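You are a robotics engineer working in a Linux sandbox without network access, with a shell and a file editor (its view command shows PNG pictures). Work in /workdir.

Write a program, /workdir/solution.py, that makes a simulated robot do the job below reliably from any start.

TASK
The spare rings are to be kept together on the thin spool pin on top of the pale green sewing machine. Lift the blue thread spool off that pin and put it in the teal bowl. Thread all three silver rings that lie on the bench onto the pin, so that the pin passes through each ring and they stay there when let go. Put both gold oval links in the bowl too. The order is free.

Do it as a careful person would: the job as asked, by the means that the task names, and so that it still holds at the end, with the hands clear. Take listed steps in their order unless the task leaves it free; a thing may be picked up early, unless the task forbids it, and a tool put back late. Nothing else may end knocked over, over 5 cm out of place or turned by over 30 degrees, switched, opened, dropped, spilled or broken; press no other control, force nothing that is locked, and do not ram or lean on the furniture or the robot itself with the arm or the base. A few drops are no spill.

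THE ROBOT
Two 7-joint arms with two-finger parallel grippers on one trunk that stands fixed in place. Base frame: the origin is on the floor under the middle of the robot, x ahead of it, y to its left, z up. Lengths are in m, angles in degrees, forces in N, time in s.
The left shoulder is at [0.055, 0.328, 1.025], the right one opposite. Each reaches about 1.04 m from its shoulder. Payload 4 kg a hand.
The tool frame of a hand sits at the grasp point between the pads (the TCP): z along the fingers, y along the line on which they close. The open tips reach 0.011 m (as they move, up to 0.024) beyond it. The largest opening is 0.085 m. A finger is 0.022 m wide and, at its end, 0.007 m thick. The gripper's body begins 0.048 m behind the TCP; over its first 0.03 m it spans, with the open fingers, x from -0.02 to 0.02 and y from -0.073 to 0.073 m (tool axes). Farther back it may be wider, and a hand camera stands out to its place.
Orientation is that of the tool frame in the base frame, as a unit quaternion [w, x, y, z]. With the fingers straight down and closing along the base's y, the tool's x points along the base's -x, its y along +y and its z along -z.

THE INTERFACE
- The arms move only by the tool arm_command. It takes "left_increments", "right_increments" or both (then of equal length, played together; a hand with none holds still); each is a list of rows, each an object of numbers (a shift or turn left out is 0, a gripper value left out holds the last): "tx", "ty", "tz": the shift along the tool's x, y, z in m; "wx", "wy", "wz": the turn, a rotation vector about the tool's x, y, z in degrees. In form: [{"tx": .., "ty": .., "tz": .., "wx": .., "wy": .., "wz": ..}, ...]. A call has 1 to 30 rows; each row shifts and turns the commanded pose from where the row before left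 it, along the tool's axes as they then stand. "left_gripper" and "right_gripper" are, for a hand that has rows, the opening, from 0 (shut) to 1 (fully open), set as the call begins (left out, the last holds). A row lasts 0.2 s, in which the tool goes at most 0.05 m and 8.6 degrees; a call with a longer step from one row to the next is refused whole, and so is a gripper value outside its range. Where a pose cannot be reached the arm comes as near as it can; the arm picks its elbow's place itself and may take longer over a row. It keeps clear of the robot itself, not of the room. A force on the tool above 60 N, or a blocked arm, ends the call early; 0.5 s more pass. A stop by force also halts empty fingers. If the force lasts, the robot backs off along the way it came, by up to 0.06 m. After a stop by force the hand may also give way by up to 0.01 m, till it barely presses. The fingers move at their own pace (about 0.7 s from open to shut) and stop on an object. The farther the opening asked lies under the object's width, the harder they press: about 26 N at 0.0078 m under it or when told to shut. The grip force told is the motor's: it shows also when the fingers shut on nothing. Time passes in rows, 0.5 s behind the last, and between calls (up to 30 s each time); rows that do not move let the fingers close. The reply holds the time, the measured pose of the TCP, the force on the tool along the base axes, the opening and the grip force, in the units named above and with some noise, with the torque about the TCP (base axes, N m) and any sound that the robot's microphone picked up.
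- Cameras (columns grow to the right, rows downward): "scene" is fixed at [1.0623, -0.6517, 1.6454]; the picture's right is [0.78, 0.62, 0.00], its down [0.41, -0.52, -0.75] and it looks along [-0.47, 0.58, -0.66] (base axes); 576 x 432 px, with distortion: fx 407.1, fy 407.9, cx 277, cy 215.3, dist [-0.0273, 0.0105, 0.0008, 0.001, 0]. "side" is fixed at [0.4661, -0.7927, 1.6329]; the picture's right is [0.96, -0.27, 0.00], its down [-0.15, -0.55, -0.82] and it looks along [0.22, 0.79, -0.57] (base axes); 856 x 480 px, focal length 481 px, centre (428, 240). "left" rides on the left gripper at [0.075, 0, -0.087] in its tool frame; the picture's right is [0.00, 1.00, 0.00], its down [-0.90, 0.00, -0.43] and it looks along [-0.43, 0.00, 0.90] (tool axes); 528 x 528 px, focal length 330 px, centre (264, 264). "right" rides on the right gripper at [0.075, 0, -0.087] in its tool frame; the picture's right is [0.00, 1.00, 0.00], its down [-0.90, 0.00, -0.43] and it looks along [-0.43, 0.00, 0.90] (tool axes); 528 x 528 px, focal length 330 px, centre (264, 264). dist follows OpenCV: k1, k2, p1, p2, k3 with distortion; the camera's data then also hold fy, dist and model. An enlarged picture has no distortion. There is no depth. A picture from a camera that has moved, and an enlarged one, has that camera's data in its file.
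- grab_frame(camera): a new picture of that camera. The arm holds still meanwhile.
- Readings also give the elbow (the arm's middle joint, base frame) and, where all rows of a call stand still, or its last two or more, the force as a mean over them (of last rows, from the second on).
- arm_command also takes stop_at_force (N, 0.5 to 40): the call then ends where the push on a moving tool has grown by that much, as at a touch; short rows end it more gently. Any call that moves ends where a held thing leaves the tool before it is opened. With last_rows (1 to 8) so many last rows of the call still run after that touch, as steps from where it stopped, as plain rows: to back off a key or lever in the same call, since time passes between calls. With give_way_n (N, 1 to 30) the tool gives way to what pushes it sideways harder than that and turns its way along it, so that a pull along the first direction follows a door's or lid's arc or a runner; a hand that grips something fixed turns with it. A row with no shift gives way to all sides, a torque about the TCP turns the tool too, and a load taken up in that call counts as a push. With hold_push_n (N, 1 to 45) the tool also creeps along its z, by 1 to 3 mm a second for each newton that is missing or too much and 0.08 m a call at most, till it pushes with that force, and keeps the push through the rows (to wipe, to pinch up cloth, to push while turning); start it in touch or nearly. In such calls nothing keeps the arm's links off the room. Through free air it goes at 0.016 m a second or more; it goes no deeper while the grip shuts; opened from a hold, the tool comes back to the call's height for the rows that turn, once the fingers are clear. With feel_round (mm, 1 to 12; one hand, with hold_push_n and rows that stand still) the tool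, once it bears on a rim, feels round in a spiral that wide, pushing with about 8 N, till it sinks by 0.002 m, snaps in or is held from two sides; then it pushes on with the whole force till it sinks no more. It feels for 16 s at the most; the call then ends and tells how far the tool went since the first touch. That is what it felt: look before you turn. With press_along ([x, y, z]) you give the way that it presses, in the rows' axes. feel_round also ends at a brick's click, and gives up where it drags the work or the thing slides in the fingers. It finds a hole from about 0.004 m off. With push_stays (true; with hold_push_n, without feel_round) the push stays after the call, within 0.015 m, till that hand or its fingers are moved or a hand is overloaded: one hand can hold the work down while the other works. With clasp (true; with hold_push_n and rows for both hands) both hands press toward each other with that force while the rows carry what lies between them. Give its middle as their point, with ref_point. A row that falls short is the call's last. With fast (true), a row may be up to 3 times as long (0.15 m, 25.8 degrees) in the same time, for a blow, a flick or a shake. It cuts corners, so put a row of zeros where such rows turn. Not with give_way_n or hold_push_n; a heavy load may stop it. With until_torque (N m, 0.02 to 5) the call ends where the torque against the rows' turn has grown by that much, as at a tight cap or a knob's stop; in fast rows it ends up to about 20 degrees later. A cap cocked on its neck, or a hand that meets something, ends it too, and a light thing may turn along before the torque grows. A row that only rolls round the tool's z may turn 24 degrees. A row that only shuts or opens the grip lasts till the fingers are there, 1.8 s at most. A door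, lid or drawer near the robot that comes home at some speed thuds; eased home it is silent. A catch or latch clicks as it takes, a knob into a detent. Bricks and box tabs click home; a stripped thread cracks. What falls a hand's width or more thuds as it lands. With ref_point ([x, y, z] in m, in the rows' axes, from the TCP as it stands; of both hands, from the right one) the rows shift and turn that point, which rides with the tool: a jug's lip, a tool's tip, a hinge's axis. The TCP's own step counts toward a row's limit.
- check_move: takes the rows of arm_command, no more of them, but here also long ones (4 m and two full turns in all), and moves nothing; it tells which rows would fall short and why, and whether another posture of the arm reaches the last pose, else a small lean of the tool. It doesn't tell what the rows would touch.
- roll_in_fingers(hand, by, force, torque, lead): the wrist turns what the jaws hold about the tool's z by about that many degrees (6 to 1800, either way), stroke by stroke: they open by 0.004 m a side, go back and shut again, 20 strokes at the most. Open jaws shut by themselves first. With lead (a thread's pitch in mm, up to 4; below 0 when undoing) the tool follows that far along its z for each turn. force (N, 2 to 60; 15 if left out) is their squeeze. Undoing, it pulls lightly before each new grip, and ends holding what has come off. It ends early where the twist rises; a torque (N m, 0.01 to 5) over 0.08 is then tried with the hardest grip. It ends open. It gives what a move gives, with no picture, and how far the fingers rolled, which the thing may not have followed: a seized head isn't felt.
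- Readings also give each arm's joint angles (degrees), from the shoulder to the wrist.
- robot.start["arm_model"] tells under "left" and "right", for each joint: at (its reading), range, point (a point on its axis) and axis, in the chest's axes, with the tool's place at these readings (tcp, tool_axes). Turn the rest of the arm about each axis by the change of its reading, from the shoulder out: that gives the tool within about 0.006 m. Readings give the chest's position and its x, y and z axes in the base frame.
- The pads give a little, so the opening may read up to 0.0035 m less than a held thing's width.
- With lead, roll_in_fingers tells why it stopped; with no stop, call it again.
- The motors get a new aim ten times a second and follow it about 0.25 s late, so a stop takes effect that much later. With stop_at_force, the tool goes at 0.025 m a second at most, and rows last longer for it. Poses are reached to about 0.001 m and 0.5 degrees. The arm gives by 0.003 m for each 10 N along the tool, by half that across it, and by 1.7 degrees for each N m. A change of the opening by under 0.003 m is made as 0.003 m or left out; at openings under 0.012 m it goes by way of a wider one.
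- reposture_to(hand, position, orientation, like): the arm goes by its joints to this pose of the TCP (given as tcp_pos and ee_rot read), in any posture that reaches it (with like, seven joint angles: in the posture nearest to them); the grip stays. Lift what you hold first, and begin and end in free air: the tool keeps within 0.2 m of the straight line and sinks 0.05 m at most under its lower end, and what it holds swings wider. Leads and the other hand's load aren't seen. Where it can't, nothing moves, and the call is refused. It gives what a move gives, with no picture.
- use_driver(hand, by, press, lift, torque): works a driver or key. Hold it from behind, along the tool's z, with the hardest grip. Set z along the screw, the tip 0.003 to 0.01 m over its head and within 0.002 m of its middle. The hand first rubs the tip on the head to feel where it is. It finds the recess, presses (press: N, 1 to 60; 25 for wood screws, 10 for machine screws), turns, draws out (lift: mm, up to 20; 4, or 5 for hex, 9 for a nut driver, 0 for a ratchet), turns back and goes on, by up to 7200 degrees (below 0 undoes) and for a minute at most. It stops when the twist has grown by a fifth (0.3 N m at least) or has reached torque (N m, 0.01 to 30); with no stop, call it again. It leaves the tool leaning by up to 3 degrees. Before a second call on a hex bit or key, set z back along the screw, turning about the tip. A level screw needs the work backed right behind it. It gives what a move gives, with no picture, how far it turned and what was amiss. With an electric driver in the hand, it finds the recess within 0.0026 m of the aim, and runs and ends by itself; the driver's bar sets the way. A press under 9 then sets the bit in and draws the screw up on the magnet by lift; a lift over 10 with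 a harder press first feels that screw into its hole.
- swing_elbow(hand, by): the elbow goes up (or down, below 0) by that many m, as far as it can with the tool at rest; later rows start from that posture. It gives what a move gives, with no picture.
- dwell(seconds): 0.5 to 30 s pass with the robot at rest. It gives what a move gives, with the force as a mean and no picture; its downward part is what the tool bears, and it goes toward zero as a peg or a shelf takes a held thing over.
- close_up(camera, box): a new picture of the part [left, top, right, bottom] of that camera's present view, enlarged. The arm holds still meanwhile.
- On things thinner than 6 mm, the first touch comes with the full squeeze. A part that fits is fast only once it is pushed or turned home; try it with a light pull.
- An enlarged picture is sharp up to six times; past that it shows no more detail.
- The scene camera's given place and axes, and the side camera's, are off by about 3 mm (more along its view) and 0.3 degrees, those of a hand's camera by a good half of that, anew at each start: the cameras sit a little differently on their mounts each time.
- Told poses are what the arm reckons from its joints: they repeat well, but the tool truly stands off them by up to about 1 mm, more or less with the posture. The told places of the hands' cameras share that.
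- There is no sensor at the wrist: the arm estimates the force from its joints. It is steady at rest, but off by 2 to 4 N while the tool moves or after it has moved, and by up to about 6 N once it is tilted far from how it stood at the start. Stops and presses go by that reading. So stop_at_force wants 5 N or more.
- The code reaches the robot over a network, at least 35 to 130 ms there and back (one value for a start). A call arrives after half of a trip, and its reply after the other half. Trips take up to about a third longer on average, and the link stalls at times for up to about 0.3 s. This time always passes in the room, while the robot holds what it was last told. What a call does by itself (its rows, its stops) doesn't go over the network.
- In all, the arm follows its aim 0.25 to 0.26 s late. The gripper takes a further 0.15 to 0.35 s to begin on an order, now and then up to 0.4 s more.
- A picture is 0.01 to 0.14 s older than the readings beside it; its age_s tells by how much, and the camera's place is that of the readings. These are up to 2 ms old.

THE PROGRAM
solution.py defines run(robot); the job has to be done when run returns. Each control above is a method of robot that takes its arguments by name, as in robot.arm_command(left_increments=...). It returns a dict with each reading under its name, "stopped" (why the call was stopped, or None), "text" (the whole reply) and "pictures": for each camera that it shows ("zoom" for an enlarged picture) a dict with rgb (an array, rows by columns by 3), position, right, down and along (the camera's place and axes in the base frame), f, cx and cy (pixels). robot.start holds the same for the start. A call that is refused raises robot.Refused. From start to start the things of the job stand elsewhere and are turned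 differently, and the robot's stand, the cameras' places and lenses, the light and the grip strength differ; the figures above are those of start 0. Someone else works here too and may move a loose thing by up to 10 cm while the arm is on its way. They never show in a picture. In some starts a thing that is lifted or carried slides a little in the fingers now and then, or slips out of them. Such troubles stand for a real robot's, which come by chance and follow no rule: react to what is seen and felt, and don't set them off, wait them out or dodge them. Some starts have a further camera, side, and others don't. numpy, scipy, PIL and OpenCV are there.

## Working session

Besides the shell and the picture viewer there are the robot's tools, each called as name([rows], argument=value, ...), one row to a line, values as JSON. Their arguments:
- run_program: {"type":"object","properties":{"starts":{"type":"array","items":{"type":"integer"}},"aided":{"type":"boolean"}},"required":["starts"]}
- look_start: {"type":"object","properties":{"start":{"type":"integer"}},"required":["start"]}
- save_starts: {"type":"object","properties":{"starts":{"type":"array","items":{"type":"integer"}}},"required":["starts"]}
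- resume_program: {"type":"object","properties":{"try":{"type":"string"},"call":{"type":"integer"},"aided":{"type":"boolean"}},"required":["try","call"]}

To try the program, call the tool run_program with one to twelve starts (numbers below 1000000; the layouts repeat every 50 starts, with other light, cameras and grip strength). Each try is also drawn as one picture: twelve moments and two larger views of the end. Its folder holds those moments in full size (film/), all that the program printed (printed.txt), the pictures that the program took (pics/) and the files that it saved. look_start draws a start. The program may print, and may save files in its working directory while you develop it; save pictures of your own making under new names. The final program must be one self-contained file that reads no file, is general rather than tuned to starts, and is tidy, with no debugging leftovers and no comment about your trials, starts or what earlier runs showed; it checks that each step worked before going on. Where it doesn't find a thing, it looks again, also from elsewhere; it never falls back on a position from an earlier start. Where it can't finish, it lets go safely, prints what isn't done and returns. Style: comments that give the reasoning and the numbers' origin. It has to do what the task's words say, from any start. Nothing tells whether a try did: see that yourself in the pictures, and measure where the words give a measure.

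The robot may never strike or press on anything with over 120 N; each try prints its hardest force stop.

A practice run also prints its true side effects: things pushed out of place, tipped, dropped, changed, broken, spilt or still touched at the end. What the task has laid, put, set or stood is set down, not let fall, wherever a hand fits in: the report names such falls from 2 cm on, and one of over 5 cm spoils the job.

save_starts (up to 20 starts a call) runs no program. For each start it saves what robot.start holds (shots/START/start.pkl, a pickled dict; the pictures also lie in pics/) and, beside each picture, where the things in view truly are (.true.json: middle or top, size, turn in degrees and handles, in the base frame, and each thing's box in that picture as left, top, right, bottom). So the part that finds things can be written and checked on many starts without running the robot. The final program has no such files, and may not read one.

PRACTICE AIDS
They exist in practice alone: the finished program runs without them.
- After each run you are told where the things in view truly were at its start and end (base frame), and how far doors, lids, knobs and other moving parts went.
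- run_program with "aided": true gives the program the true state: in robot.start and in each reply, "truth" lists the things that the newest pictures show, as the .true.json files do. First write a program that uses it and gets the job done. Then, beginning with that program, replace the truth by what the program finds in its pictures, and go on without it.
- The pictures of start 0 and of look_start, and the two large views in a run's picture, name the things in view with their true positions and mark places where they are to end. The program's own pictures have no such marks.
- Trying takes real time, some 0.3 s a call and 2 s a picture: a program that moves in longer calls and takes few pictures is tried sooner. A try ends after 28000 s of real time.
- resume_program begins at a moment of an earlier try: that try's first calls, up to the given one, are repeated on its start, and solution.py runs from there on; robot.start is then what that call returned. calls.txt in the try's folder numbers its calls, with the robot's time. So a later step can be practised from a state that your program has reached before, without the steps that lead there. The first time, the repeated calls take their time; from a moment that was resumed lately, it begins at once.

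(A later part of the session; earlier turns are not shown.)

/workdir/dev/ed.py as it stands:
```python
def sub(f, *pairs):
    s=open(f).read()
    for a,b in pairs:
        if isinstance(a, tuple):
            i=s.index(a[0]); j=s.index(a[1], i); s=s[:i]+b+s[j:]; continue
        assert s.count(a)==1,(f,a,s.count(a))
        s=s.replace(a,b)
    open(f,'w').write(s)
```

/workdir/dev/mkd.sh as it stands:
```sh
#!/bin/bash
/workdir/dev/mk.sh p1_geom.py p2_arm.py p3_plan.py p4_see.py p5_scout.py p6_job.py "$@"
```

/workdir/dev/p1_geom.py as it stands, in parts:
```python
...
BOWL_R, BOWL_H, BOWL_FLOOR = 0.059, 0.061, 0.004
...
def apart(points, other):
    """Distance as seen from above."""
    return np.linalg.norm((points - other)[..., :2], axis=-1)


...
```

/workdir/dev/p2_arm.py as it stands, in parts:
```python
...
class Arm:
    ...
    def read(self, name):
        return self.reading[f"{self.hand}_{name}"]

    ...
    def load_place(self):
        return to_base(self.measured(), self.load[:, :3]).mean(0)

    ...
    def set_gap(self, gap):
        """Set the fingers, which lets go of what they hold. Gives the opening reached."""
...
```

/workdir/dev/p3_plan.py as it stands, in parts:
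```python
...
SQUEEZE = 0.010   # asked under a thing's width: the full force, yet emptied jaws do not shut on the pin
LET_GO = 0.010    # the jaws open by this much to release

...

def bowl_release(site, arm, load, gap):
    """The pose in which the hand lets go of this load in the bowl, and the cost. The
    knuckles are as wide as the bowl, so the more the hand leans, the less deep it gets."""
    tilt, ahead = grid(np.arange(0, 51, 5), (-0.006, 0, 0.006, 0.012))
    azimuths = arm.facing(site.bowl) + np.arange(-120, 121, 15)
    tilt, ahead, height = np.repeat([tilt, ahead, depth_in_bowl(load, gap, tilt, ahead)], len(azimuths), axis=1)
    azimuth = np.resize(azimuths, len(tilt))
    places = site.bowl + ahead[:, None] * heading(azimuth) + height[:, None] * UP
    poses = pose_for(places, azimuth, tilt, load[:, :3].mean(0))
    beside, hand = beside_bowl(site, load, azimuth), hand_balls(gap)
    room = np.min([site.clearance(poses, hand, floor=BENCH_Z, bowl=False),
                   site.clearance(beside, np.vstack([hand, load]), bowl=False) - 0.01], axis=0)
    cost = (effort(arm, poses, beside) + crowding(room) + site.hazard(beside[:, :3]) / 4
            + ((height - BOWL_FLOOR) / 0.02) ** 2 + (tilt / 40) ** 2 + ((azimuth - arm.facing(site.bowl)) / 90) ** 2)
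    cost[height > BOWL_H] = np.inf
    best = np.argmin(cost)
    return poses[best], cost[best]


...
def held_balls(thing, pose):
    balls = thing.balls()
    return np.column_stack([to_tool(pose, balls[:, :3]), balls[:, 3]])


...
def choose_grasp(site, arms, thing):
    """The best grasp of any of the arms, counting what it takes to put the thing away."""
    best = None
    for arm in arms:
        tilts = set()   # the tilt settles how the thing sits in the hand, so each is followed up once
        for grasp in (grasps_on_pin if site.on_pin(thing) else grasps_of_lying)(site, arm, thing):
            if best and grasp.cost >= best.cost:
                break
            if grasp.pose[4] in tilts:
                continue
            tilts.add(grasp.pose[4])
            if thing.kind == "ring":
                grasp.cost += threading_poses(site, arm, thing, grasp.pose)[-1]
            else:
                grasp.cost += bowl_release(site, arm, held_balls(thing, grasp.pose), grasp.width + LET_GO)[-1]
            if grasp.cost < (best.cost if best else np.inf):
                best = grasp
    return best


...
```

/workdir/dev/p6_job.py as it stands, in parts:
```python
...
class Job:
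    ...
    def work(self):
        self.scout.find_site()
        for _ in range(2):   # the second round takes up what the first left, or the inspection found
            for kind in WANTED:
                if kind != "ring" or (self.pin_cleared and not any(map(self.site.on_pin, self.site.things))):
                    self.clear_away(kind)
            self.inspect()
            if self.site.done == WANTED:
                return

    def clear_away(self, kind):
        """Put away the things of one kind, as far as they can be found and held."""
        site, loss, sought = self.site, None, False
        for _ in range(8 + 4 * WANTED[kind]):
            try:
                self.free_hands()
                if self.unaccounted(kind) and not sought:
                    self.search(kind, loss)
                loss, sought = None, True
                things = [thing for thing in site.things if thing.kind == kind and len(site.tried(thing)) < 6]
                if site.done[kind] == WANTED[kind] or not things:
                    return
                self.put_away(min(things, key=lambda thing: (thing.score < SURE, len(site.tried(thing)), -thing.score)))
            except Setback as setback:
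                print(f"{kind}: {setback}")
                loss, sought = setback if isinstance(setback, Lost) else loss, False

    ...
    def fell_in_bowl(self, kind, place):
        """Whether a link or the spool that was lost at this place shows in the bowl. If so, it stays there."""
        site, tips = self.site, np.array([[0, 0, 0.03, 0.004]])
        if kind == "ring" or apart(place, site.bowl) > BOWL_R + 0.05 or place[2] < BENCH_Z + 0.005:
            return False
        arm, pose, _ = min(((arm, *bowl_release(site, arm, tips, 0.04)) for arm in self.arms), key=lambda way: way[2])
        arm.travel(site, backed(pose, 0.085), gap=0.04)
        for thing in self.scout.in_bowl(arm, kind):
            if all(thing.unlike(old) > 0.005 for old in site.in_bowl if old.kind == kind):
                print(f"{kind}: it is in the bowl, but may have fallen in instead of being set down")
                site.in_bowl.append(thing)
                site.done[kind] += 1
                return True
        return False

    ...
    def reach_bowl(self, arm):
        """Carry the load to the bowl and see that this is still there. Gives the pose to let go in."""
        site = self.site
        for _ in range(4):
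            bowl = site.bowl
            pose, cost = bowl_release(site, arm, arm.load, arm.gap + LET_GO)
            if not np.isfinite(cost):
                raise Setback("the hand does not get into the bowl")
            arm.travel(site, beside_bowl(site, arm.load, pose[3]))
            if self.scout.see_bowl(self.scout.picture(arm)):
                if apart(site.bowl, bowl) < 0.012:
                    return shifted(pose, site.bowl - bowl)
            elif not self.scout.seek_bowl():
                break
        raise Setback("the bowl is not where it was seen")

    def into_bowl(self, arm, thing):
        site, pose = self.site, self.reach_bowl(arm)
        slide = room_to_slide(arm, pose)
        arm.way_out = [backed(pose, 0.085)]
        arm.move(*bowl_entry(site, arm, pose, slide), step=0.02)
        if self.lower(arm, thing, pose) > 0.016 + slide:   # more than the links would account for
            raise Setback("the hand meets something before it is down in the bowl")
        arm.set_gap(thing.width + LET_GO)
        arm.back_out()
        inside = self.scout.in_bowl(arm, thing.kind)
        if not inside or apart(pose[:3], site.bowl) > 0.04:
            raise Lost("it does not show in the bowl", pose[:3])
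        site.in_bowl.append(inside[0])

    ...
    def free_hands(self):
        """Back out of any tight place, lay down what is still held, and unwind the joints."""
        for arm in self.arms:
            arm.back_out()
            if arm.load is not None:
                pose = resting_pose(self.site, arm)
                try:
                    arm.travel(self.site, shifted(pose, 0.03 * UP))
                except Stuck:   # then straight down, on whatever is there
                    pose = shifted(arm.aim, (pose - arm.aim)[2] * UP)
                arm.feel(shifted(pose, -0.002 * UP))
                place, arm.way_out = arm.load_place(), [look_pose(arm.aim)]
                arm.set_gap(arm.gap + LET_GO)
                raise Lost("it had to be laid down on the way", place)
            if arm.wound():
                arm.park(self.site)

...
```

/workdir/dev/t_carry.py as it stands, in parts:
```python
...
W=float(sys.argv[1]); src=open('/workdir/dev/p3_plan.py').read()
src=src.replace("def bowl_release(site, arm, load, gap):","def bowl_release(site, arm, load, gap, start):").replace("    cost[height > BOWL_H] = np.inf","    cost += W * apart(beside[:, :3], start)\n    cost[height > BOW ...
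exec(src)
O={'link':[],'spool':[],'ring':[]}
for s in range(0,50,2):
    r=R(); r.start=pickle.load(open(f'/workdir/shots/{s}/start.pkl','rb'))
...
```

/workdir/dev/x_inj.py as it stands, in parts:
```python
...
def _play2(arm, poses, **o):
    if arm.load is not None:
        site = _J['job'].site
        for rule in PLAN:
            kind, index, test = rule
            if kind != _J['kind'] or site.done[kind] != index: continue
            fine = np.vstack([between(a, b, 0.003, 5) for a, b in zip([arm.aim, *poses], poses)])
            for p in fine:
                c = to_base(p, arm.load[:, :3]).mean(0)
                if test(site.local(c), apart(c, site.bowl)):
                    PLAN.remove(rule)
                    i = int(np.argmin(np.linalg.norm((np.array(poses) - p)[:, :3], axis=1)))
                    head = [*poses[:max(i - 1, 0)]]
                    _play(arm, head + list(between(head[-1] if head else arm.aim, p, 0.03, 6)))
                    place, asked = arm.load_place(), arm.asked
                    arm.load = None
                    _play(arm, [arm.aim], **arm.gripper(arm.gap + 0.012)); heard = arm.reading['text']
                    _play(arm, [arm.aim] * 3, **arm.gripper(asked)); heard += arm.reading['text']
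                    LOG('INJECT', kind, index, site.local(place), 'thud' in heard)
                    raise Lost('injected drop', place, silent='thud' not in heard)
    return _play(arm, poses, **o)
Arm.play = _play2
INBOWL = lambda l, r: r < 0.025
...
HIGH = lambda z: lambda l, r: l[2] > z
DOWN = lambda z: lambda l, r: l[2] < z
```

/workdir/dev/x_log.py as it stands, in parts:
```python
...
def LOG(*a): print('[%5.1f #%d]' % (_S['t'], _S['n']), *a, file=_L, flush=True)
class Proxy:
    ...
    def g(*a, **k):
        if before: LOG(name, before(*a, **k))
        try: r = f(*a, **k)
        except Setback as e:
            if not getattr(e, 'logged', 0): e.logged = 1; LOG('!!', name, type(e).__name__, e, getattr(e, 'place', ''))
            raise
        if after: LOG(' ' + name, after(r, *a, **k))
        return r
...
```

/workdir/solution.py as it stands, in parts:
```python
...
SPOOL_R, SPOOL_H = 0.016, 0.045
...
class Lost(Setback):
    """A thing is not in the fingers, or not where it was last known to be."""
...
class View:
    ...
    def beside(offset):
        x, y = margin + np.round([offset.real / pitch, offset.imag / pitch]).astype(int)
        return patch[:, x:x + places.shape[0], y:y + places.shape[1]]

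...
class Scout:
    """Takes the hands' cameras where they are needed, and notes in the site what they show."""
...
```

```bash
cd /workdir/dev; mkdir -p old/w9; cp p[1-6]_*.py old/w9/; python3 - <<'E'
from ed import sub
sub('p6_job.py',
    ("        arm.set_gap(thing.width + LET_GO)\n", "        arm.set_gap(arm.gap + LET_GO)\n"),
    ("""                if kind != "ring" or (self.pin_cleared and not any(map(self.site.on_pin, self.site.things))):
""", """                if kind != "ring" or self.pin_is_bare():
"""),
    ("""    def clear_away(self, kind):""", '''    def pin_is_bare(self):
        """Whether the spool is known to have left the pin; merely not seeing it there does not tell."""
        site = self.site
        return (self.pin_cleared or site.done["spool"]) and not any(map(site.on_pin, site.things))

    def clear_away(self, kind):'''),
    ("""        arm, pose, _ = min(((arm, *bowl_release(site, arm, tips, 0.04)) for arm in self.arms), key=lambda way: way[2])
""", """        ways = [(arm, *bowl_release(site, arm, tips, 0.04, arm.aim[:3])) for arm in self.arms]
        arm, pose, _ = min(ways, key=lambda way: way[2])
"""),
    ("bowl_release(site, arm, arm.load, arm.gap + LET_GO)", "bowl_release(site, arm, arm.load, arm.gap + LET_GO, arm.load_place())"))
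sub('p3_plan.py',
    ("LET_GO = 0.010    # the jaws open by this much to release", "LET_GO = 0.010    # to release, the jaws open by this much from where the thing has stopped them"),
    ('''def bowl_release(site, arm, load, gap):
    """The pose in which the hand lets go of this load in the bowl, and the cost. The
    knuckles are as wide as the bowl, so the more the hand leans, the less deep it gets."""
''', '''def bowl_release(site, arm, load, gap, start):
    """The pose in which the hand lets go in the bowl of a load that it brings from start, and the cost.
    The knuckles are as wide as the bowl, so the more the hand leans, the less deep it gets."""
'''),
    ("    cost[height > BOWL_H] = np.inf\n", """    way = apart(beside[:, :3], start)
    cost += (way - way.min()) / 0.2   # coming in from the bowl's far side, 0.2 m on, is a little awkward
    cost[height > BOWL_H] = np.inf
"""),
    ("""                grasp.cost += bowl_release(site, arm, held_balls(thing, grasp.pose), grasp.width + LET_GO)[-1]
""", """                load = held_balls(thing, grasp.pose)
                grasp.cost += bowl_release(site, arm, load, grasp.width + LET_GO, thing.centre)[-1]
"""))
s=open('p1_geom.py').read()
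open('p1_geom.py','w').write(s.rstrip('\n')+'\n\n')
E
head -3 p2_arm.py; ./mkd.sh; cd ..; diff dev/final_v2.py solution.py; awk 'length>120' solution.py; python3 -m pyflakes solution.py 2>&1 | head; cat dev/sum.py; grep -h -A3 "^PLAN\|PLAN =" runs/*/solution.py | sort | uniq | head -30
```

```text
# ---------------------------------------------------------------------------
# Moving an arm
308a309
> 
579c580
< LET_GO = 0.010    # the jaws open by this much to release
---
> LET_GO = 0.010    # to release, the jaws open by this much from where the thing has stopped them
647,649c648,650
< def bowl_release(site, arm, load, gap):
<     """The pose in which the hand lets go of this load in the bowl, and the cost. The
<     knuckles are as wide as the bowl, so the more the hand leans, the less deep it gets."""
---
> def bowl_release(site, arm, load, gap, start):
>     """The pose in which the hand lets go in the bowl of a load that it brings from start, and the cost.
>     The knuckles are as wide as the bowl, so the more the hand leans, the less deep it gets."""
660a662,663
>     way = apart(beside[:, :3], start)
>     cost += (way - way.min()) / 0.2   # coming in from the bowl's far side, 0.2 m on, is a little awkward
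769c772,773
<                 grasp.cost += bowl_release(site, arm, held_balls(thing, grasp.pose), grasp.width + LET_GO)[-1]
---
>                 load = held_balls(thing, grasp.pose)
>                 grasp.cost += bowl_release(site, arm, load, grasp.width + LET_GO, thing.centre)[-1]
1295c1299
<                 if kind != "ring" or (self.pin_cleared and not any(map(self.site.on_pin, self.site.things))):
---
>                 if kind != "ring" or self.pin_is_bare():
1300a1305,1309
>     def pin_is_bare(self):
>         """Whether the spool is known to have left the pin; merely not seeing it there does not tell."""
>         site = self.site
>         return (self.pin_cleared or site.done["spool"]) and not any(map(site.on_pin, site.things))
> 
1349c1358,1359
<         arm, pose, _ = min(((arm, *bowl_release(site, arm, tips, 0.04)) for arm in self.arms), key=lambda way: way[2])
---
>         ways = [(arm, *bowl_release(site, arm, tips, 0.04, arm.aim[:3])) for arm in self.arms]
>         arm, pose, _ = min(ways, key=lambda way: way[2])
1457c1467
<             pose, cost = bowl_release(site, arm, arm.load, arm.gap + LET_GO)
---
>             pose, cost = bowl_release(site, arm, arm.load, arm.gap + LET_GO, arm.load_place())
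1475c1485
<         arm.set_gap(thing.width + LET_GO)
---
>         arm.set_gap(arm.gap + LET_GO)
python3.13: No module named pyflakes
import sys,re,glob,numpy as np
for r in sorted(sum((glob.glob('/workdir/runs/'+a) for a in sys.argv[1:]),[]),key=lambda r:(r.split('_')[0],int(r.split('start')[1]))):
    try: L=open(r+'/log.txt').read().split('\n')
    except OSError: print(r,'no log'); continue
    print('==',r.split('/')[-1],L[-2][:14],' '.join(re.sub(r'np.float64|array|[()]| +0\. *\]|  +',' ',l.split('find_machine')[1]).replace('  ',' ') for l in L if 'find_machine' in l))
    E=[np.array(l.split('err [')[1].rstrip('] ').split(),float) for l in L if ' sight ' in l and 'err [' in l]
    Q=np.array([l.split('q [')[1].rstrip('] ').split() for l in L if 'q [' in l],float)
    sc=[float(re.search(r' (\d\.\d\d) ',l.split(']')[2]).group(1)) for l in L if ' sight ' in l and 'None' not in l]
    print('   err',np.round(np.max([np.hypot(*e[:2]) for e in E]),1) if E else '','min score',min(sc) if sc else '','q',np.abs(Q).max(0).astype(int),'drags',sum('choose_drag' in l for l in L),'postures',sum('] take_posture' in l for l in L)-2)
    for l in L:
        if '!!' in l or 'THUD' in l or 'INJECT' in l or 'fell_in_bowl' in l or '] search' in l: print('  ',l[:150])
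--
PLAN = [('link', 0, INBOWL), ('link', 1, INBOWL), ('spool', 0, INBOWL), ('ring', 0, TOP(0.03)), ('ring', 1, TOP(0.008)), ('ring', 2, TOP(0.035))]
```

```bash
cd /workdir/dev; cp ../solution.py final_v3.py; python3 - <<'E'
s=open('x_inj.py').read()
s=s.replace("""                    raise Lost('injected drop', place, silent='thud' not in heard)
""","""                    raise Lost('injected drop', place, silent='thud' not in heard)
            break
""")
s+='''
PLAN = []
OUT = lambda d: lambda l, r: l[2] > 1.14 and np.hypot(*l[:2]) > d
_PLANS = [[('spool', 0, HIGH(1.115)), ('spool', 0, DOWN(0.95))],
          [('spool', 0, HIGH(1.154)), ('spool', 0, DOWN(0.95))],
          [('spool', 0, OUT(0.012)), ('spool', 0, DOWN(0.95))],
          [('spool', 0, DOWN(0.98)), ('spool', 0, HIGH(0.86))]]
_fs = Scout.find_site
def _fs2(s):
    _fs(s); k = int(abs(s.site.bowl[1]) * 1e5) % 4
    PLAN.extend(_PLANS[k]); LOG('INJECT plan', k)
Scout.find_site = _fs2
_gl = grasps_of_lying
def grasps_of_lying(site, arm, thing):
    G = _gl(site, arm, thing)
    return [g for g in G if g.width == SPOOL_H] or G
'''
open('x_inj2.py','w').write(s)
E
./mkd.sh x_log.py x_inj2.py
```

```text
(no output)
```

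run_program(starts=[703,1,5,9,14,22,27,33], aided=true)

```text
start 703: the program ran to its end; ended at 402 s after 161 calls; force stops 0; side effects: none; picture: runs/050_start703/film.png
truly, at the start (base frame, m): thread spool middle [0.885, -0.1, 1.092], turned -90.0 degrees; bowl middle [0.577, 0.197, 0.831], turned 44.0 degrees; harness ring middle [0.525, -0.054, 0.803], turned -92.0 degrees; spool pin top [0.885, -0.1, 1.07], turned -90.0 degrees; harness ring middle [0.545, -0.133, 0.803], turned -106.0 degrees; harness ring middle [0.733, -0.281, 0.803], turned -78.0 degrees; hook link middle [0.727, -0.068, 0.802], turned 21.0 degrees; hook link middle [0.558, 0.021, 0.802], turned 121.0 degrees
truly, at the end (base frame, m): thread spool middle [0.581, 0.2, 0.828], turned -73.0 degrees; bowl middle [0.577, 0.197, 0.831], turned 44.0 degrees; harness ring middle [0.885, -0.1, 1.085], turned -140.0 degrees; spool pin top [0.885, -0.1, 1.07], turned -90.0 degrees; harness ring middle [0.882, -0.102, 1.079], turned -149.0 degrees; harness ring middle [0.884, -0.102, 1.073], turned -65.0 degrees; hook link middle [0.579, 0.195, 0.806], turned 107.0 degrees; hook link middle [0.577, 0.203, 0.811], turned -73.0 degrees
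truly, parts that move: sewing machine start button slides from 0 (shut) to 3 (open) mm: -0 at the start, -0 to -0 on the way, -0 at the end; ribbon drawer slides from 0 (shut) to 340 (open) mm: 0 at the start, 0 to 0 on the way, 0 at the end; presser foot lifter slides from 0 (shut) to 30 (open) mm: 0.3 at the start, 0.3 to 0.3 on the way, 0.3 at the end; sewing machine hand wheel turns from 0 (shut) to 360 (open) degrees: -0 at the start, -0 to -0 on the way, -0 at the end
link: it is not where it was seen
spool: injected drop
spool: injected drop
ring: it slipped out of the fingers
Done: spool and links in the bowl, rings on the pin.

start 1: the program ran to its end; ended at 346 s after 134 calls; force stops 0; side effects: none; picture: runs/050_start1/film.png
truly, at the start (base frame, m): thread spool middle [0.885, -0.05, 1.092], turned -90.0 degrees; bowl middle [0.646, 0.275, 0.831], turned -134.0 degrees; harness ring middle [0.578, 0.001, 0.803], turned 100.0 degrees; spool pin top [0.885, -0.05, 1.07], turned -90.0 degrees; harness ring middle [0.617, -0.141, 0.803], turned -16.0 degrees; harness ring middle [0.776, -0.209, 0.803], turned -149.0 degrees; hook link middle [0.537, -0.119, 0.802], turned -138.0 degrees; hook link middle [0.696, -0.122, 0.802], turned 107.0 degrees
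truly, at the end (base frame, m): thread spool middle [0.651, 0.283, 0.828], turned -119.0 degrees; bowl middle [0.646, 0.275, 0.831], turned -134.0 degrees; harness ring middle [0.883, -0.05, 1.073], turned 76.0 degrees; spool pin top [0.885, -0.05, 1.07], turned -90.0 degrees; harness ring middle [0.882, -0.048, 1.079], turned 4.0 degrees; harness ring middle [0.883, -0.048, 1.085], turned -141.0 degrees; hook link middle [0.644, 0.275, 0.806], turned -111.0 degrees; hook link middle [0.642, 0.27, 0.811], turned -111.0 degrees
truly, parts that move: ribbon drawer slides from 0 (shut) to 340 (open) mm: 0 at the start, 0 to 0 on the way, 0 at the end; presser foot lifter slides from 0 (shut) to 30 (open) mm: 0.3 at the start, 0.3 to 0.3 on the way, 0.3 at the end; sewing machine hand wheel turns from 0 (shut) to 360 (open) degrees: -0 at the start, -0 to -0 on the way, -0 at the end; sewing machine start button slides from 0 (shut) to 3 (open) mm: -0 at the start, -0 to -0 on the way, -0 at the end; bells drawer slides from 0 (shut) to 120 (open) mm: 0 at the start, 0 to 0 on the way, 0 at the end
spool: injected drop
spool: injected drop
Done: spool and links in the bowl, rings on the pin.

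start 5: the program ran to its end; ended at 444 s after 176 calls; force stops 0; side effects: none; picture: runs/050_start5/film.png
truly, at the start (base frame, m): thread spool middle [0.885, 0.0, 1.092], turned -90.0 degrees; bowl middle [0.644, 0.336, 0.831], turned 128.0 degrees; harness ring middle [0.702, 0.118, 0.803], turned 173.0 degrees; spool pin top [0.885, 0.0, 1.07], turned -90.0 degrees; harness ring middle [0.741, -0.148, 0.803], turned 40.0 degrees; harness ring middle [0.536, -0.115, 0.803], turned -160.0 degrees; hook link middle [0.627, -0.204, 0.802], turned -108.0 degrees; hook link middle [0.699, 0.005, 0.802], turned 96.0 degrees
truly, at the end (base frame, m): thread spool middle [0.118, 0.132, 0.068], turned 173.0 degrees; bowl middle [0.644, 0.336, 0.831], turned 128.0 degrees; harness ring middle [0.883, 0.0, 1.073], turned 171.0 degrees; spool pin top [0.885, 0.0, 1.07], turned -90.0 degrees; harness ring middle [0.884, 0.001, 1.079], turned 53.0 degrees; harness ring middle [0.885, 0.001, 1.085], turned -138.0 degrees; hook link middle [0.646, 0.335, 0.806], turned 61.0 degrees; hook link middle [0.642, 0.333, 0.811], turned -101.0 degrees
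truly, parts that move: sewing machine start button slides from 0 (shut) to 3 (open) mm: -0 at the start, -0 to -0 on the way, -0 at the end; sewing machine hand wheel turns from 0 (shut) to 360 (open) degrees: -0 at the start, -0 to -0 on the way, -0 at the end; ribbon drawer slides from 0 (shut) to 340 (open) mm: 0 at the start, 0 to 0 on the way, 0 at the end; presser foot lifter slides from 0 (shut) to 30 (open) mm: 0.3 at the start, 0.3 to 0.3 on the way, 0.3 at the end; bells drawer slides from 0 (shut) to 120 (open) mm: 0 at the start, 0 to 0 on the way, 0 at the end; button press ram slides from 0 (shut) to 45 (open) mm: -0 at the start, -0 to -0 on the way, -0 at the end; rings drawer slides from 0 (shut) to 120 (open) mm: 0 at the start, 0 to 0 on the way, 0 at the end
spool: injected drop
Not done: 1 spool(s) not in the bowl

start 9: the program ran to its end; ended at 344 s after 135 calls; force stops 0; side effects: machine spool on the floor; picture: runs/050_start9/film.png
truly, at the start (base frame, m): thread spool middle [0.885, -0.05, 1.092], turned -90.0 degrees; bowl middle [0.606, 0.256, 0.831], turned -54.0 degrees; harness ring middle [0.741, -0.05, 0.803], turned 13.0 degrees; spool pin top [0.885, -0.05, 1.07], turned -90.0 degrees; harness ring middle [0.815, -0.208, 0.803], turned 7.0 degrees; harness ring middle [0.552, 0.037, 0.803], turned -137.0 degrees; hook link middle [0.586, 0.136, 0.802], turned 179.0 degrees; hook link middle [0.535, -0.102, 0.802], turned -116.0 degrees
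truly, at the end (base frame, m): thread spool middle [0.653, 0.853, 0.015], turned 114.0 degrees; bowl middle [0.606, 0.256, 0.831], turned -54.0 degrees; harness ring middle [0.741, -0.05, 0.803], turned 13.0 degrees; spool pin top [0.885, -0.05, 1.07], turned -90.0 degrees; harness ring middle [0.815, -0.208, 0.803], turned 7.0 degrees; harness ring middle [0.552, 0.037, 0.803], turned -137.0 degrees; hook link middle [0.606, 0.251, 0.811], turned -98.0 degrees; hook link middle [0.606, 0.258, 0.806], turned -104.0 degrees
truly, parts that move: sewing machine start button slides from 0 (shut) to 3 (open) mm: -0 at the start, -0 to -0 on the way, -0 at the end; ribbon drawer slides from 0 (shut) to 340 (open) mm: 0 at the start, 0 to 0 on the way, 0 at the end; presser foot lifter slides from 0 (shut) to 30 (open) mm: 0.3 at the start, 0.3 to 0.3 on the way, 0.3 at the end; sewing machine hand wheel turns from 0 (shut) to 360 (open) degrees: -0 at the start, -0 to -0 on the way, -0 at the end; bells drawer slides from 0 (shut) to 120 (open) mm: 0 at the start, 0 to 0 on the way, 0 at the end; rings drawer slides from 0 (shut) to 120 (open) mm: 0 at the start, 0 to 0 on the way, 0 at the end; button press ram slides from 0 (shut) to 45 (open) mm: -0 at the start, -0 to -0 on the way, -0 at the end
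spool: injected drop
Not done: 1 spool(s) not in the bowl; 3 ring(s) not on the pin

start 14: the program ran to its end; ended at 536 s after 216 calls; force stops 0; side effects: machine spool on the floor; picture: runs/050_start14/film.png
truly, at the start (base frame, m): thread spool middle [0.935, 0.0, 1.092], turned -90.0 degrees; bowl middle [0.658, 0.301, 0.831], turned 177.0 degrees; harness ring middle [0.79, 0.02, 0.803], turned 160.0 degrees; spool pin top [0.935, 0.0, 1.07], turned -90.0 degrees; harness ring middle [0.826, -0.204, 0.803], turned 174.0 degrees; harness ring middle [0.643, 0.016, 0.803], turned 150.0 degrees; hook link middle [0.752, -0.122, 0.802], turned 149.0 degrees; hook link middle [0.716, 0.196, 0.802], turned -1.0 degrees
truly, at the end (base frame, m): thread spool middle [1.105, 0.479, 0.016], turned -116.0 degrees; bowl middle [0.658, 0.301, 0.831], turned 177.0 degrees; harness ring middle [0.934, 0.0, 1.079], turned -142.0 degrees; spool pin top [0.935, 0.0, 1.07], turned -90.0 degrees; harness ring middle [0.933, 0.0, 1.085], turned -179.0 degrees; harness ring middle [0.933, 0.0, 1.073], turned 140.0 degrees; hook link middle [0.659, 0.299, 0.806], turned -93.0 degrees; hook link middle [0.658, 0.298, 0.811], turned 87.0 degrees
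truly, parts that move: sewing machine start button slides from 0 (shut) to 3 (open) mm: -0 at the start, -0 to -0 on the way, -0 at the end; sewing machine hand wheel turns from 0 (shut) to 360 (open) degrees: -0 at the start, -0 to -0 on the way, -0 at the end; ribbon drawer slides from 0 (shut) to 340 (open) mm: 0 at the start, 0 to 0 on the way, 0 at the end; presser foot lifter slides from 0 (shut) to 30 (open) mm: 0.3 at the start, 0.3 to 0.3 on the way, 0.3 at the end; bells drawer slides from 0 (shut) to 120 (open) mm: 0 at the start, 0 to 0 on the way, 0 at the end; felt drawer slides from 0 (shut) to 340 (open) mm: 0 at the start, 0 to 0 on the way, 0 at the end; button press ram slides from 0 (shut) to 45 (open) mm: -0 at the start, -0 to -0 on the way, -0 at the end
spool: injected drop
ring: it slipped out of the fingers
ring: it slipped out of the fingers
Not done: 1 spool(s) not in the bowl

start 22: the program ran to its end; ended at 327 s after 132 calls; force stops 0; side effects: none; picture: runs/050_start22/film.png
truly, at the start (base frame, m): thread spool middle [0.661, 0.59, 1.092], turned -45.0 degrees; bowl middle [0.337, 0.573, 0.831], turned -56.0 degrees; harness ring middle [0.776, 0.47, 0.803], turned -164.0 degrees; spool pin top [0.661, 0.59, 1.07], turned -45.0 degrees; harness ring middle [0.827, 0.402, 0.803], turned -92.0 degrees; harness ring middle [0.588, 0.404, 0.803], turned -38.0 degrees; hook link middle [0.482, 0.384, 0.802], turned 160.0 degrees; hook link middle [0.41, 0.343, 0.802], turned -132.0 degrees; presser foot lifter middle [0.481, 0.78, 0.922], slid to 0.0003 (shut 0.0, open 0.03)
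truly, at the end (base frame, m): thread spool middle [0.339, 0.565, 0.828], turned -64.0 degrees; bowl middle [0.337, 0.573, 0.831], turned -56.0 degrees; harness ring middle [0.661, 0.589, 1.085], turned 159.0 degrees; spool pin top [0.661, 0.59, 1.07], turned -45.0 degrees; harness ring middle [0.661, 0.589, 1.079], turned -84.0 degrees; harness ring middle [0.659, 0.589, 1.073], turned 8.0 degrees; hook link middle [0.34, 0.567, 0.811], turned -58.0 degrees; hook link middle [0.336, 0.571, 0.806], turned -77.0 degrees; sewing machine middle [0.59, 0.661, 0.955], turned -45.0 degrees; sewing machine hand wheel middle [0.739, 0.513, 1.02], turned to -0.0 degrees (shut 0.0, open 360.0); sewing machine start button middle [0.634, 0.528, 0.9], slid to -0.0 (shut 0.0, open 0.003)
truly, parts that move: presser foot lifter slides from 0 (shut) to 30 (open) mm: 0.3 at the start, 0.3 to 0.3 on the way, 0.3 at the end; sewing machine hand wheel turns from 0 (shut) to 360 (open) degrees: -0 at the start, -0 to -0 on the way, -0 at the end; ribbon drawer slides from 0 (shut) to 340 (open) mm: 0 at the start, 0 to 0 on the way, 0 at the end; sewing machine start button slides from 0 (shut) to 3 (open) mm: -0 at the start, -0 to -0 on the way, -0 at the end; bells drawer slides from 0 (shut) to 120 (open) mm: 0 at the start, 0 to 0 on the way, 0 at the end; snaps drawer slides from 0 (shut) to 120 (open) mm: 0 at the start, 0 to 0 on the way, 0 at the end
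spool: injected drop
spool: injected drop
Done: spool and links in the bowl, rings on the pin.

start 27: the program ran to its end; ended at 529 s after 211 calls; force stops 0; side effects: machine spool on the floor; picture: runs/050_start27/film.png
truly, at the start (base frame, m): thread spool middle [0.885, 0.05, 1.092], turned -90.0 degrees; bowl middle [0.578, 0.349, 0.831], turned 1.0 degrees; harness ring middle [0.714, -0.139, 0.803], turned 133.0 degrees; spool pin top [0.885, 0.05, 1.07], turned -90.0 degrees; harness ring middle [0.88, -0.099, 0.803], turned -129.0 degrees; harness ring middle [0.603, 0.051, 0.803], turned 59.0 degrees; hook link middle [0.728, 0.284, 0.802], turned 77.0 degrees; hook link middle [0.693, -0.035, 0.802], turned 128.0 degrees
truly, at the end (base frame, m): thread spool middle [0.482, -0.476, 0.016], turned -164.0 degrees; bowl middle [0.578, 0.349, 0.831], turned 1.0 degrees; harness ring middle [0.883, 0.051, 1.085], turned 121.0 degrees; spool pin top [0.885, 0.05, 1.07], turned -90.0 degrees; harness ring middle [0.882, 0.047, 1.079], turned -149.0 degrees; harness ring middle [0.883, 0.052, 1.073], turned 46.0 degrees; hook link middle [0.577, 0.348, 0.811], turned 90.0 degrees; hook link middle [0.576, 0.346, 0.806], turned -88.0 degrees
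truly, parts that move: sewing machine start button slides from 0 (shut) to 3 (open) mm: -0 at the start, -0 to -0 on the way, -0 at the end; sewing machine hand wheel turns from 0 (shut) to 360 (open) degrees: -0 at the start, -0 to -0 on the way, -0 at the end; ribbon drawer slides from 0 (shut) to 340 (open) mm: 0 at the start, 0 to 0 on the way, 0 at the end; bells drawer slides from 0 (shut) to 120 (open) mm: 0 at the start, 0 to 0 on the way, 0 at the end; presser foot lifter slides from 0 (shut) to 30 (open) mm: 0.3 at the start, 0.3 to 0.3 on the way, 0.3 at the end; felt drawer slides from 0 (shut) to 340 (open) mm: 0 at the start, 0 to 0 on the way, 0 at the end
spool: injected drop
spool: injected drop
ring: it slipped out of the fingers
ring: it slipped out of the fingers
Not done: 1 spool(s) not in the bowl

start 33: the program ran to its end; ended at 727 s after 276 calls; force stops 0; side effects: machine spool on the floor; picture: runs/050_start33/film.png
truly, at the start (base frame, m): thread spool middle [0.885, -0.05, 1.092], turned -90.0 degrees; bowl middle [0.604, 0.304, 0.831], turned -90.0 degrees; harness ring middle [0.837, -0.241, 0.803], turned -146.0 degrees; spool pin top [0.885, -0.05, 1.07], turned -90.0 degrees; harness ring middle [0.739, -0.04, 0.803], turned -8.0 degrees; harness ring middle [0.547, 0.013, 0.803], turned -9.0 degrees; hook link middle [0.634, -0.103, 0.802], turned -21.0 degrees; hook link middle [0.56, 0.139, 0.802], turned 41.0 degrees
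truly, at the end (base frame, m): thread spool middle [-0.49, -0.071, 0.016], turned 59.0 degrees; bowl middle [0.604, 0.304, 0.831], turned -90.0 degrees; harness ring middle [0.884, -0.051, 1.073], turned 180.0 degrees; spool pin top [0.885, -0.05, 1.07], turned -90.0 degrees; harness ring middle [0.884, -0.05, 1.085], turned -34.0 degrees; harness ring middle [0.882, -0.054, 1.079], turned -69.0 degrees; hook link middle [0.607, 0.298, 0.811], turned 89.0 degrees; hook link middle [0.605, 0.303, 0.806], turned 73.0 degrees
truly, parts that move: sewing machine start button slides from 0 (shut) to 3 (open) mm: -0 at the start, -0 to -0 on the way, -0 at the end; presser foot lifter slides from 0 (shut) to 30 (open) mm: 0.3 at the start, 0.3 to 0.3 on the way, 0.3 at the end; ribbon drawer slides from 0 (shut) to 340 (open) mm: 0 at the start, 0 to 0 on the way, 0 at the end; sewing machine hand wheel turns from 0 (shut) to 360 (open) degrees: -0 at the start, -0 to -0 on the way, -0 at the end; hutch lamp switch turns from 0 (shut) to 50 (open) degrees: 50 at the start, 50 to 50 on the way, 50 at the end; felt drawer slides from 0 (shut) to 340 (open) mm: 0 at the start, 0 to 0 on the way, 0 at the end
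link: it is not where it was seen
link: it slipped out of the fingers
spool: injected drop
spool: injected drop
ring: the jaws shut to 38 mm and do not have it
ring: it slipped out of the fingers
ring: the jaws shut to 36 mm and do not have it
ring: it slipped out of the fingers
ring: it slipped out of the fingers
Not done: 1 spool(s) not in the bowl
```

```bash
cd /workdir; cp dev/final_v3.py solution.py; ls runs | tail -8; python3 dev/sum.py '050*'; grep -h "choose_grasp" runs/050*/log.txt | grep "open 0.0\(61\|54\)" | cut -c1-140
```

```text
050_start1
050_start14
050_start22
050_start27
050_start33
050_start5
050_start703
050_start9
== 050_start1 [340.1 #133]      [ 0.8885, -0.0439, ,  0.7 ,  0.76     [ 0.891 , -0.0494, ,  0.0 ,  0.77 
   err 1.2 min score 0.85 q [112  73  87 126 148 106 158] drags 0 postures 2
   [ 46.7 #15] INJECT plan 2
   [147.2 #55]    THUD
   [149.0 #56] INJECT spool 0 [-0.0144  0.0008  1.1595] True
   [149.0 #56] !! move Lost injected drop [ 0.8697 -0.0487  1.1595]
   [149.0 #56] search ('spool', (array([ 0.8697, -0.0487,  1.1595]), False))
   [171.0 #67] INJECT spool 0 [-0.1238  0.0864  0.8158] False
   [171.0 #67] !! move Lost injected drop [0.7603 0.0369 0.8158]
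   [173.0 #68] search ('spool', (array([0.7603, 0.0369, 0.8158]), True))
   [176.9 #69]    THUD
== 050_start5 [438.5 #173]      [ 0.8848, -0.0027, ,  -0.6 ,  0.77     [ 0.8882, -0.002 , ,  -0.0 ,  0.8 
   err 1.1 min score 0.85 q [107  72 109 129 150 112 160] drags 0 postures 7
   [ 31.6 #10] INJECT plan 2
   [ 75.6 #27] !! take_posture Stuck the left arm cannot take its posture: it found no way there; nothing moved 
   [149.4 #54]    THUD
   [151.0 #55]    THUD
   [151.0 #55] INJECT spool 0 [-0.0127 -0.0001  1.1577] True
   [151.0 #55] !! move Lost injected drop [ 0.8716 -0.0003  1.1577]
   [151.0 #55] search ('spool', (array([ 0.8716, -0.0003,  1.1577]), False))
   [158.0 #59]  fell_in_bowl False
   [246.4 #94] !! take_posture Stuck the left arm cannot take its posture: it found no way there; nothing moved 
   [328.7 #130] search ('spool', None)
== 050_start9 [339.6 #134]      [ 0.8822, -0.0496, ,  -0.1 ,  0.74     [ 0.8917, -0.0493, ,  0.4 ,  0.76 
   err 1.0 min score 0.86 q [106  68  86 125 121 108 166] drags 0 postures 3
   [ 47.6 #15] INJECT plan 0
   [ 47.6 #15] search ('link', None)
   [145.9 #56] INJECT spool 0 [ 0.0004 -0.0002  1.1166] False
   [145.9 #56] !! move Lost injected drop [ 0.8849 -0.0509  1.1166]
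   [152.0 #58] search ('spool', (array([ 0.8849, -0.0509,  1.1166]), True))
   [160.8 #62]  fell_in_bowl False
   [195.8 #77]    THUD
   [225.8 #90] search ('spool', None)
== 050_start14 [531.3 #214]      [0.931 , 0.0032, ,  -1.6 ,  0.76     [ 0.9392, -0.0005, ,  -0.0 ,  0.82 
   err 1.4 min score 0.86 q [107  86 101 126 166 108 169] drags 2 postures 7
   [ 30.4 #10] INJECT plan 2
   [157.8 #61]    THUD
   [159.3 #62]    THUD
   [159.3 #62] INJECT spool 0 [-0.0137 -0.0001  1.1597] True
   [159.3 #62] !! move Lost injected drop [ 0.9203 -0.0004  1.1597]
   [159.3 #62] search ('spool', (array([ 0.9203, -0.0004,  1.1597]), False))
   [167.3 #66]  fell_in_bowl False
   [238.6 #95]    THUD
   [240.3 #96] !! move Lost it slipped out of the fingers [ 0.9222 -0.0044  1.1171]
   [240.3 #96] search ('ring', (array([ 0.9222, -0.0044,  1.1171]), False))
   [330.8 #132]    THUD
   [332.4 #133] !! move Lost it slipped out of the fingers [ 0.8574 -0.0099  1.1174]
   [332.4 #133] search ('ring', (array([ 0.8574, -0.0099,  1.1174]), False))
   [365.8 #147] !! take_posture Stuck the right arm cannot take its posture: it found no way there; nothing moved 
   [425.0 #171] search ('spool', None)
== 050_start22 [320.0 #131]      [0.6612, 0.5944, ,  45.1 ,  0.72     [0.6601, 0.5879, ,  43.8 ,  0.85 
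   err 1.9 min score 0.86 q [ 80  65 110 135 141 108 168] drags 0 postures 2
   [ 32.4 #11] INJECT plan 1
   [140.1 #53]    THUD
   [141.8 #54] INJECT spool 0 [-0.0029 -0.0005  1.1544] True
   [141.8 #54] !! move Lost injected drop [0.6586 0.5872 1.1544]
   [141.8 #54] search ('spool', (array([0.6586, 0.5872, 1.1544]), False))
   [163.1 #65] INJECT spool 0 [-0.1389  0.0637  0.8153] False
   [163.1 #65] !! move Lost injected drop [0.516  0.5395 0.8153]
   [168.0 #67] search ('spool', (array([0.516 , 0.5395, 0.8153]), True))
   [171.8 #68]    THUD
== 050_start27 [522.9 #209]      [0.8821, 0.0513, ,  0.5 ,  0.63     [0.8918, 0.0501, ,  0.1 ,  0.79 
   err 3.4 min score 0.83 q [113  88 125 131 143 113 175] drags 0 postures 7
   [ 31.9 #10] INJECT plan 0
   [130.6 #52] INJECT spool 0 [-0.0007  0.0005  1.1156] False
   [130.6 #52] !! move Lost injected drop [0.8847 0.0503 1.1156]
   [131.8 #53] search ('spool', (array([0.8847, 0.0503, 1.1156]), True))
   [162.9 #64]    THUD
   [164.7 #65]    THUD
   [164.7 #65] INJECT spool 0 [-0.2206  0.0516  0.9479] True
   [164.7 #65] !! move Lost injected drop [0.6637 0.1019 0.9479]
   [173.8 #67] search ('spool', (array([0.6637, 0.1019, 0.9479]), False))
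   [182.1 #71]  fell_in_bowl False
   [204.6 #82] !! move Stuck the left arm did not get there (None) 
   [268.3 #104] !! take_posture Stuck the left arm cannot take its posture: it found no way there; nothing moved 
   [297.0 #115] !! move Lost it slipped out of the fingers [ 0.7426 -0.0773  0.8689]
   [301.8 #116] search ('ring', (array([ 0.7426, -0.0773,  0.8689]), True))
   [352.6 #140] !! move Lost it slipped out of the fingers [ 0.754  -0.0323  0.9232]
   [352.6 #140] search ('ring', (array([ 0.754 , -0.0323,  0.9232]), True))
   [407.4 #164] search ('spool', None)
== 050_start33 [721.0 #275]      [ 0.8876, -0.0454, ,  -0.2 ,  0.72     [ 0.8941, -0.0502, ,  0.2 ,  0.75 
   err 2.6 min score 0.85 q [113  89 106 129 160 112 158] drags 1 postures 7
   [ 45.8 #15] INJECT plan 0
   [ 63.2 #20] !! correct Lost it is not where it was seen [ 0.6347 -0.1026  0.802 ]
   [ 89.2 #30] !! move Lost it slipped out of the fingers [ 0.701  -0.0983  0.8322]
   [ 95.5 #32] search ('link', (array([ 0.701 , -0.0983,  0.8322]), True))
   [221.9 #84] INJECT spool 0 [0.0004 0.     1.1148] False
   [221.9 #84] !! move Lost injected drop [ 0.8849 -0.0501  1.1148]
   [228.6 #87] search ('spool', (array([ 0.8849, -0.0501,  1.1148]), True))
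   [262.5 #98]    THUD
   [264.0 #99]    THUD
   [264.0 #99] INJECT spool 0 [-0.2214  0.2031  0.9466] True
   [264.0 #99] !! move Lost injected drop [0.6623 0.1519 0.9466]
   [269.1 #100] search ('spool', (array([0.6623, 0.1519, 0.9466]), False))
   [279.1 #104]  fell_in_bowl False
   [295.6 #113] !! move Stuck the left arm did not get there (None) 
   [296.3 #114] !! move Stuck the left arm did not get there (None) 
   [338.2 #128] !! lift Lost the jaws shut to 38 mm and do not have it [ 0.7409 -0.039   0.803 ]
   [340.3 #129] search ('ring', (array([ 0.7409, -0.039 ,  0.803 ]), False))
   [356.4 #139] !! move Lost it slipped out of the fingers [0.5483 0.0143 0.8341]
   [368.8 #142] search ('ring', (array([0.5483, 0.0143, 0.8341]), True))
   [386.7 #151] !! lift Lost the jaws shut to 36 mm and do not have it [ 0.839  -0.2396  0.803 ]
   [393.2 #153] search ('ring', (array([ 0.839 , -0.2396,  0.803 ]), False))
   [415.6 #164] !! move Lost it slipped out of the fingers [ 0.737  -0.043   0.8336]
   [424.4 #166] search ('ring', (array([ 0.737 , -0.043 ,  0.8336]), True))
   [470.6 #189] !! move Lost it slipped out of the fingers [ 0.6513 -0.0996  0.8992]
   [491.4 #191] search ('ring', (array([ 0.6513, -0.0996,  0.8992]), True))
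   [609.9 #230] search ('spool', None)
== 050_start703 [397.5 #160]      [ 0.8852, -0.0969, ,  -0.0 ,  0.77     [ 0.8877, -0.1019, ,  0.4 ,  0.75 
   err 1.0 min score 0.84 q [112  82  84 130 140 110 154] drags 1 postures 3
   [ 44.4 #15] INJECT plan 0
   [ 54.3 #19] !! correct Lost it is not where it was seen [0.5583 0.0208 0.802 ]
   [ 66.2 #22] search ('link', (array([0.5583, 0.0208, 0.802 ]), False))
   [194.2 #73] INJECT spool 0 [-0.0008  0.0004  1.1146] False
   [194.2 #73] !! move Lost injected drop [ 0.8838 -0.0996  1.1146]
   [195.4 #74] search ('spool', (array([ 0.8838, -0.0996,  1.1146]), True))
   [229.1 #85]    THUD
   [230.9 #86] INJECT spool 0 [-0.2193  0.0495  0.9501] True
   [230.9 #86] !! move Lost injected drop [ 0.664  -0.0526  0.9501]
   [230.9 #86] search ('spool', (array([ 0.664 , -0.0526,  0.9501]), False))
   [291.1 #111]    THUD
   [292.7 #112] !! move Lost it slipped out of the fingers [ 0.726  -0.1048  1.0498]
   [310.9 #114] search ('ring', (array([ 0.726 , -0.1048,  1.0498]), False))
[152.9 #58]  choose_grasp left [ 0.757  0.036  0.83  15.    20.   ] open 0.061 cost 5.3 
[176.9 #70]  choose_grasp right [ 0.742 -0.054  0.831 30.    16.   ] open 0.061 cost 5.4 
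[145.1 #56]  choose_grasp left [ 0.515  0.538  0.83  95.    20.   ] open 0.061 cost 6.3 
[171.8 #69]  choose_grasp left [ 0.479  0.509  0.831 40.    16.   ] open 0.061 cost 4.7 
[235.6 #88]  choose_grasp right [ 0.705 -0.226  0.831 10.    12.   ] open 0.061 cost 5.3 
```

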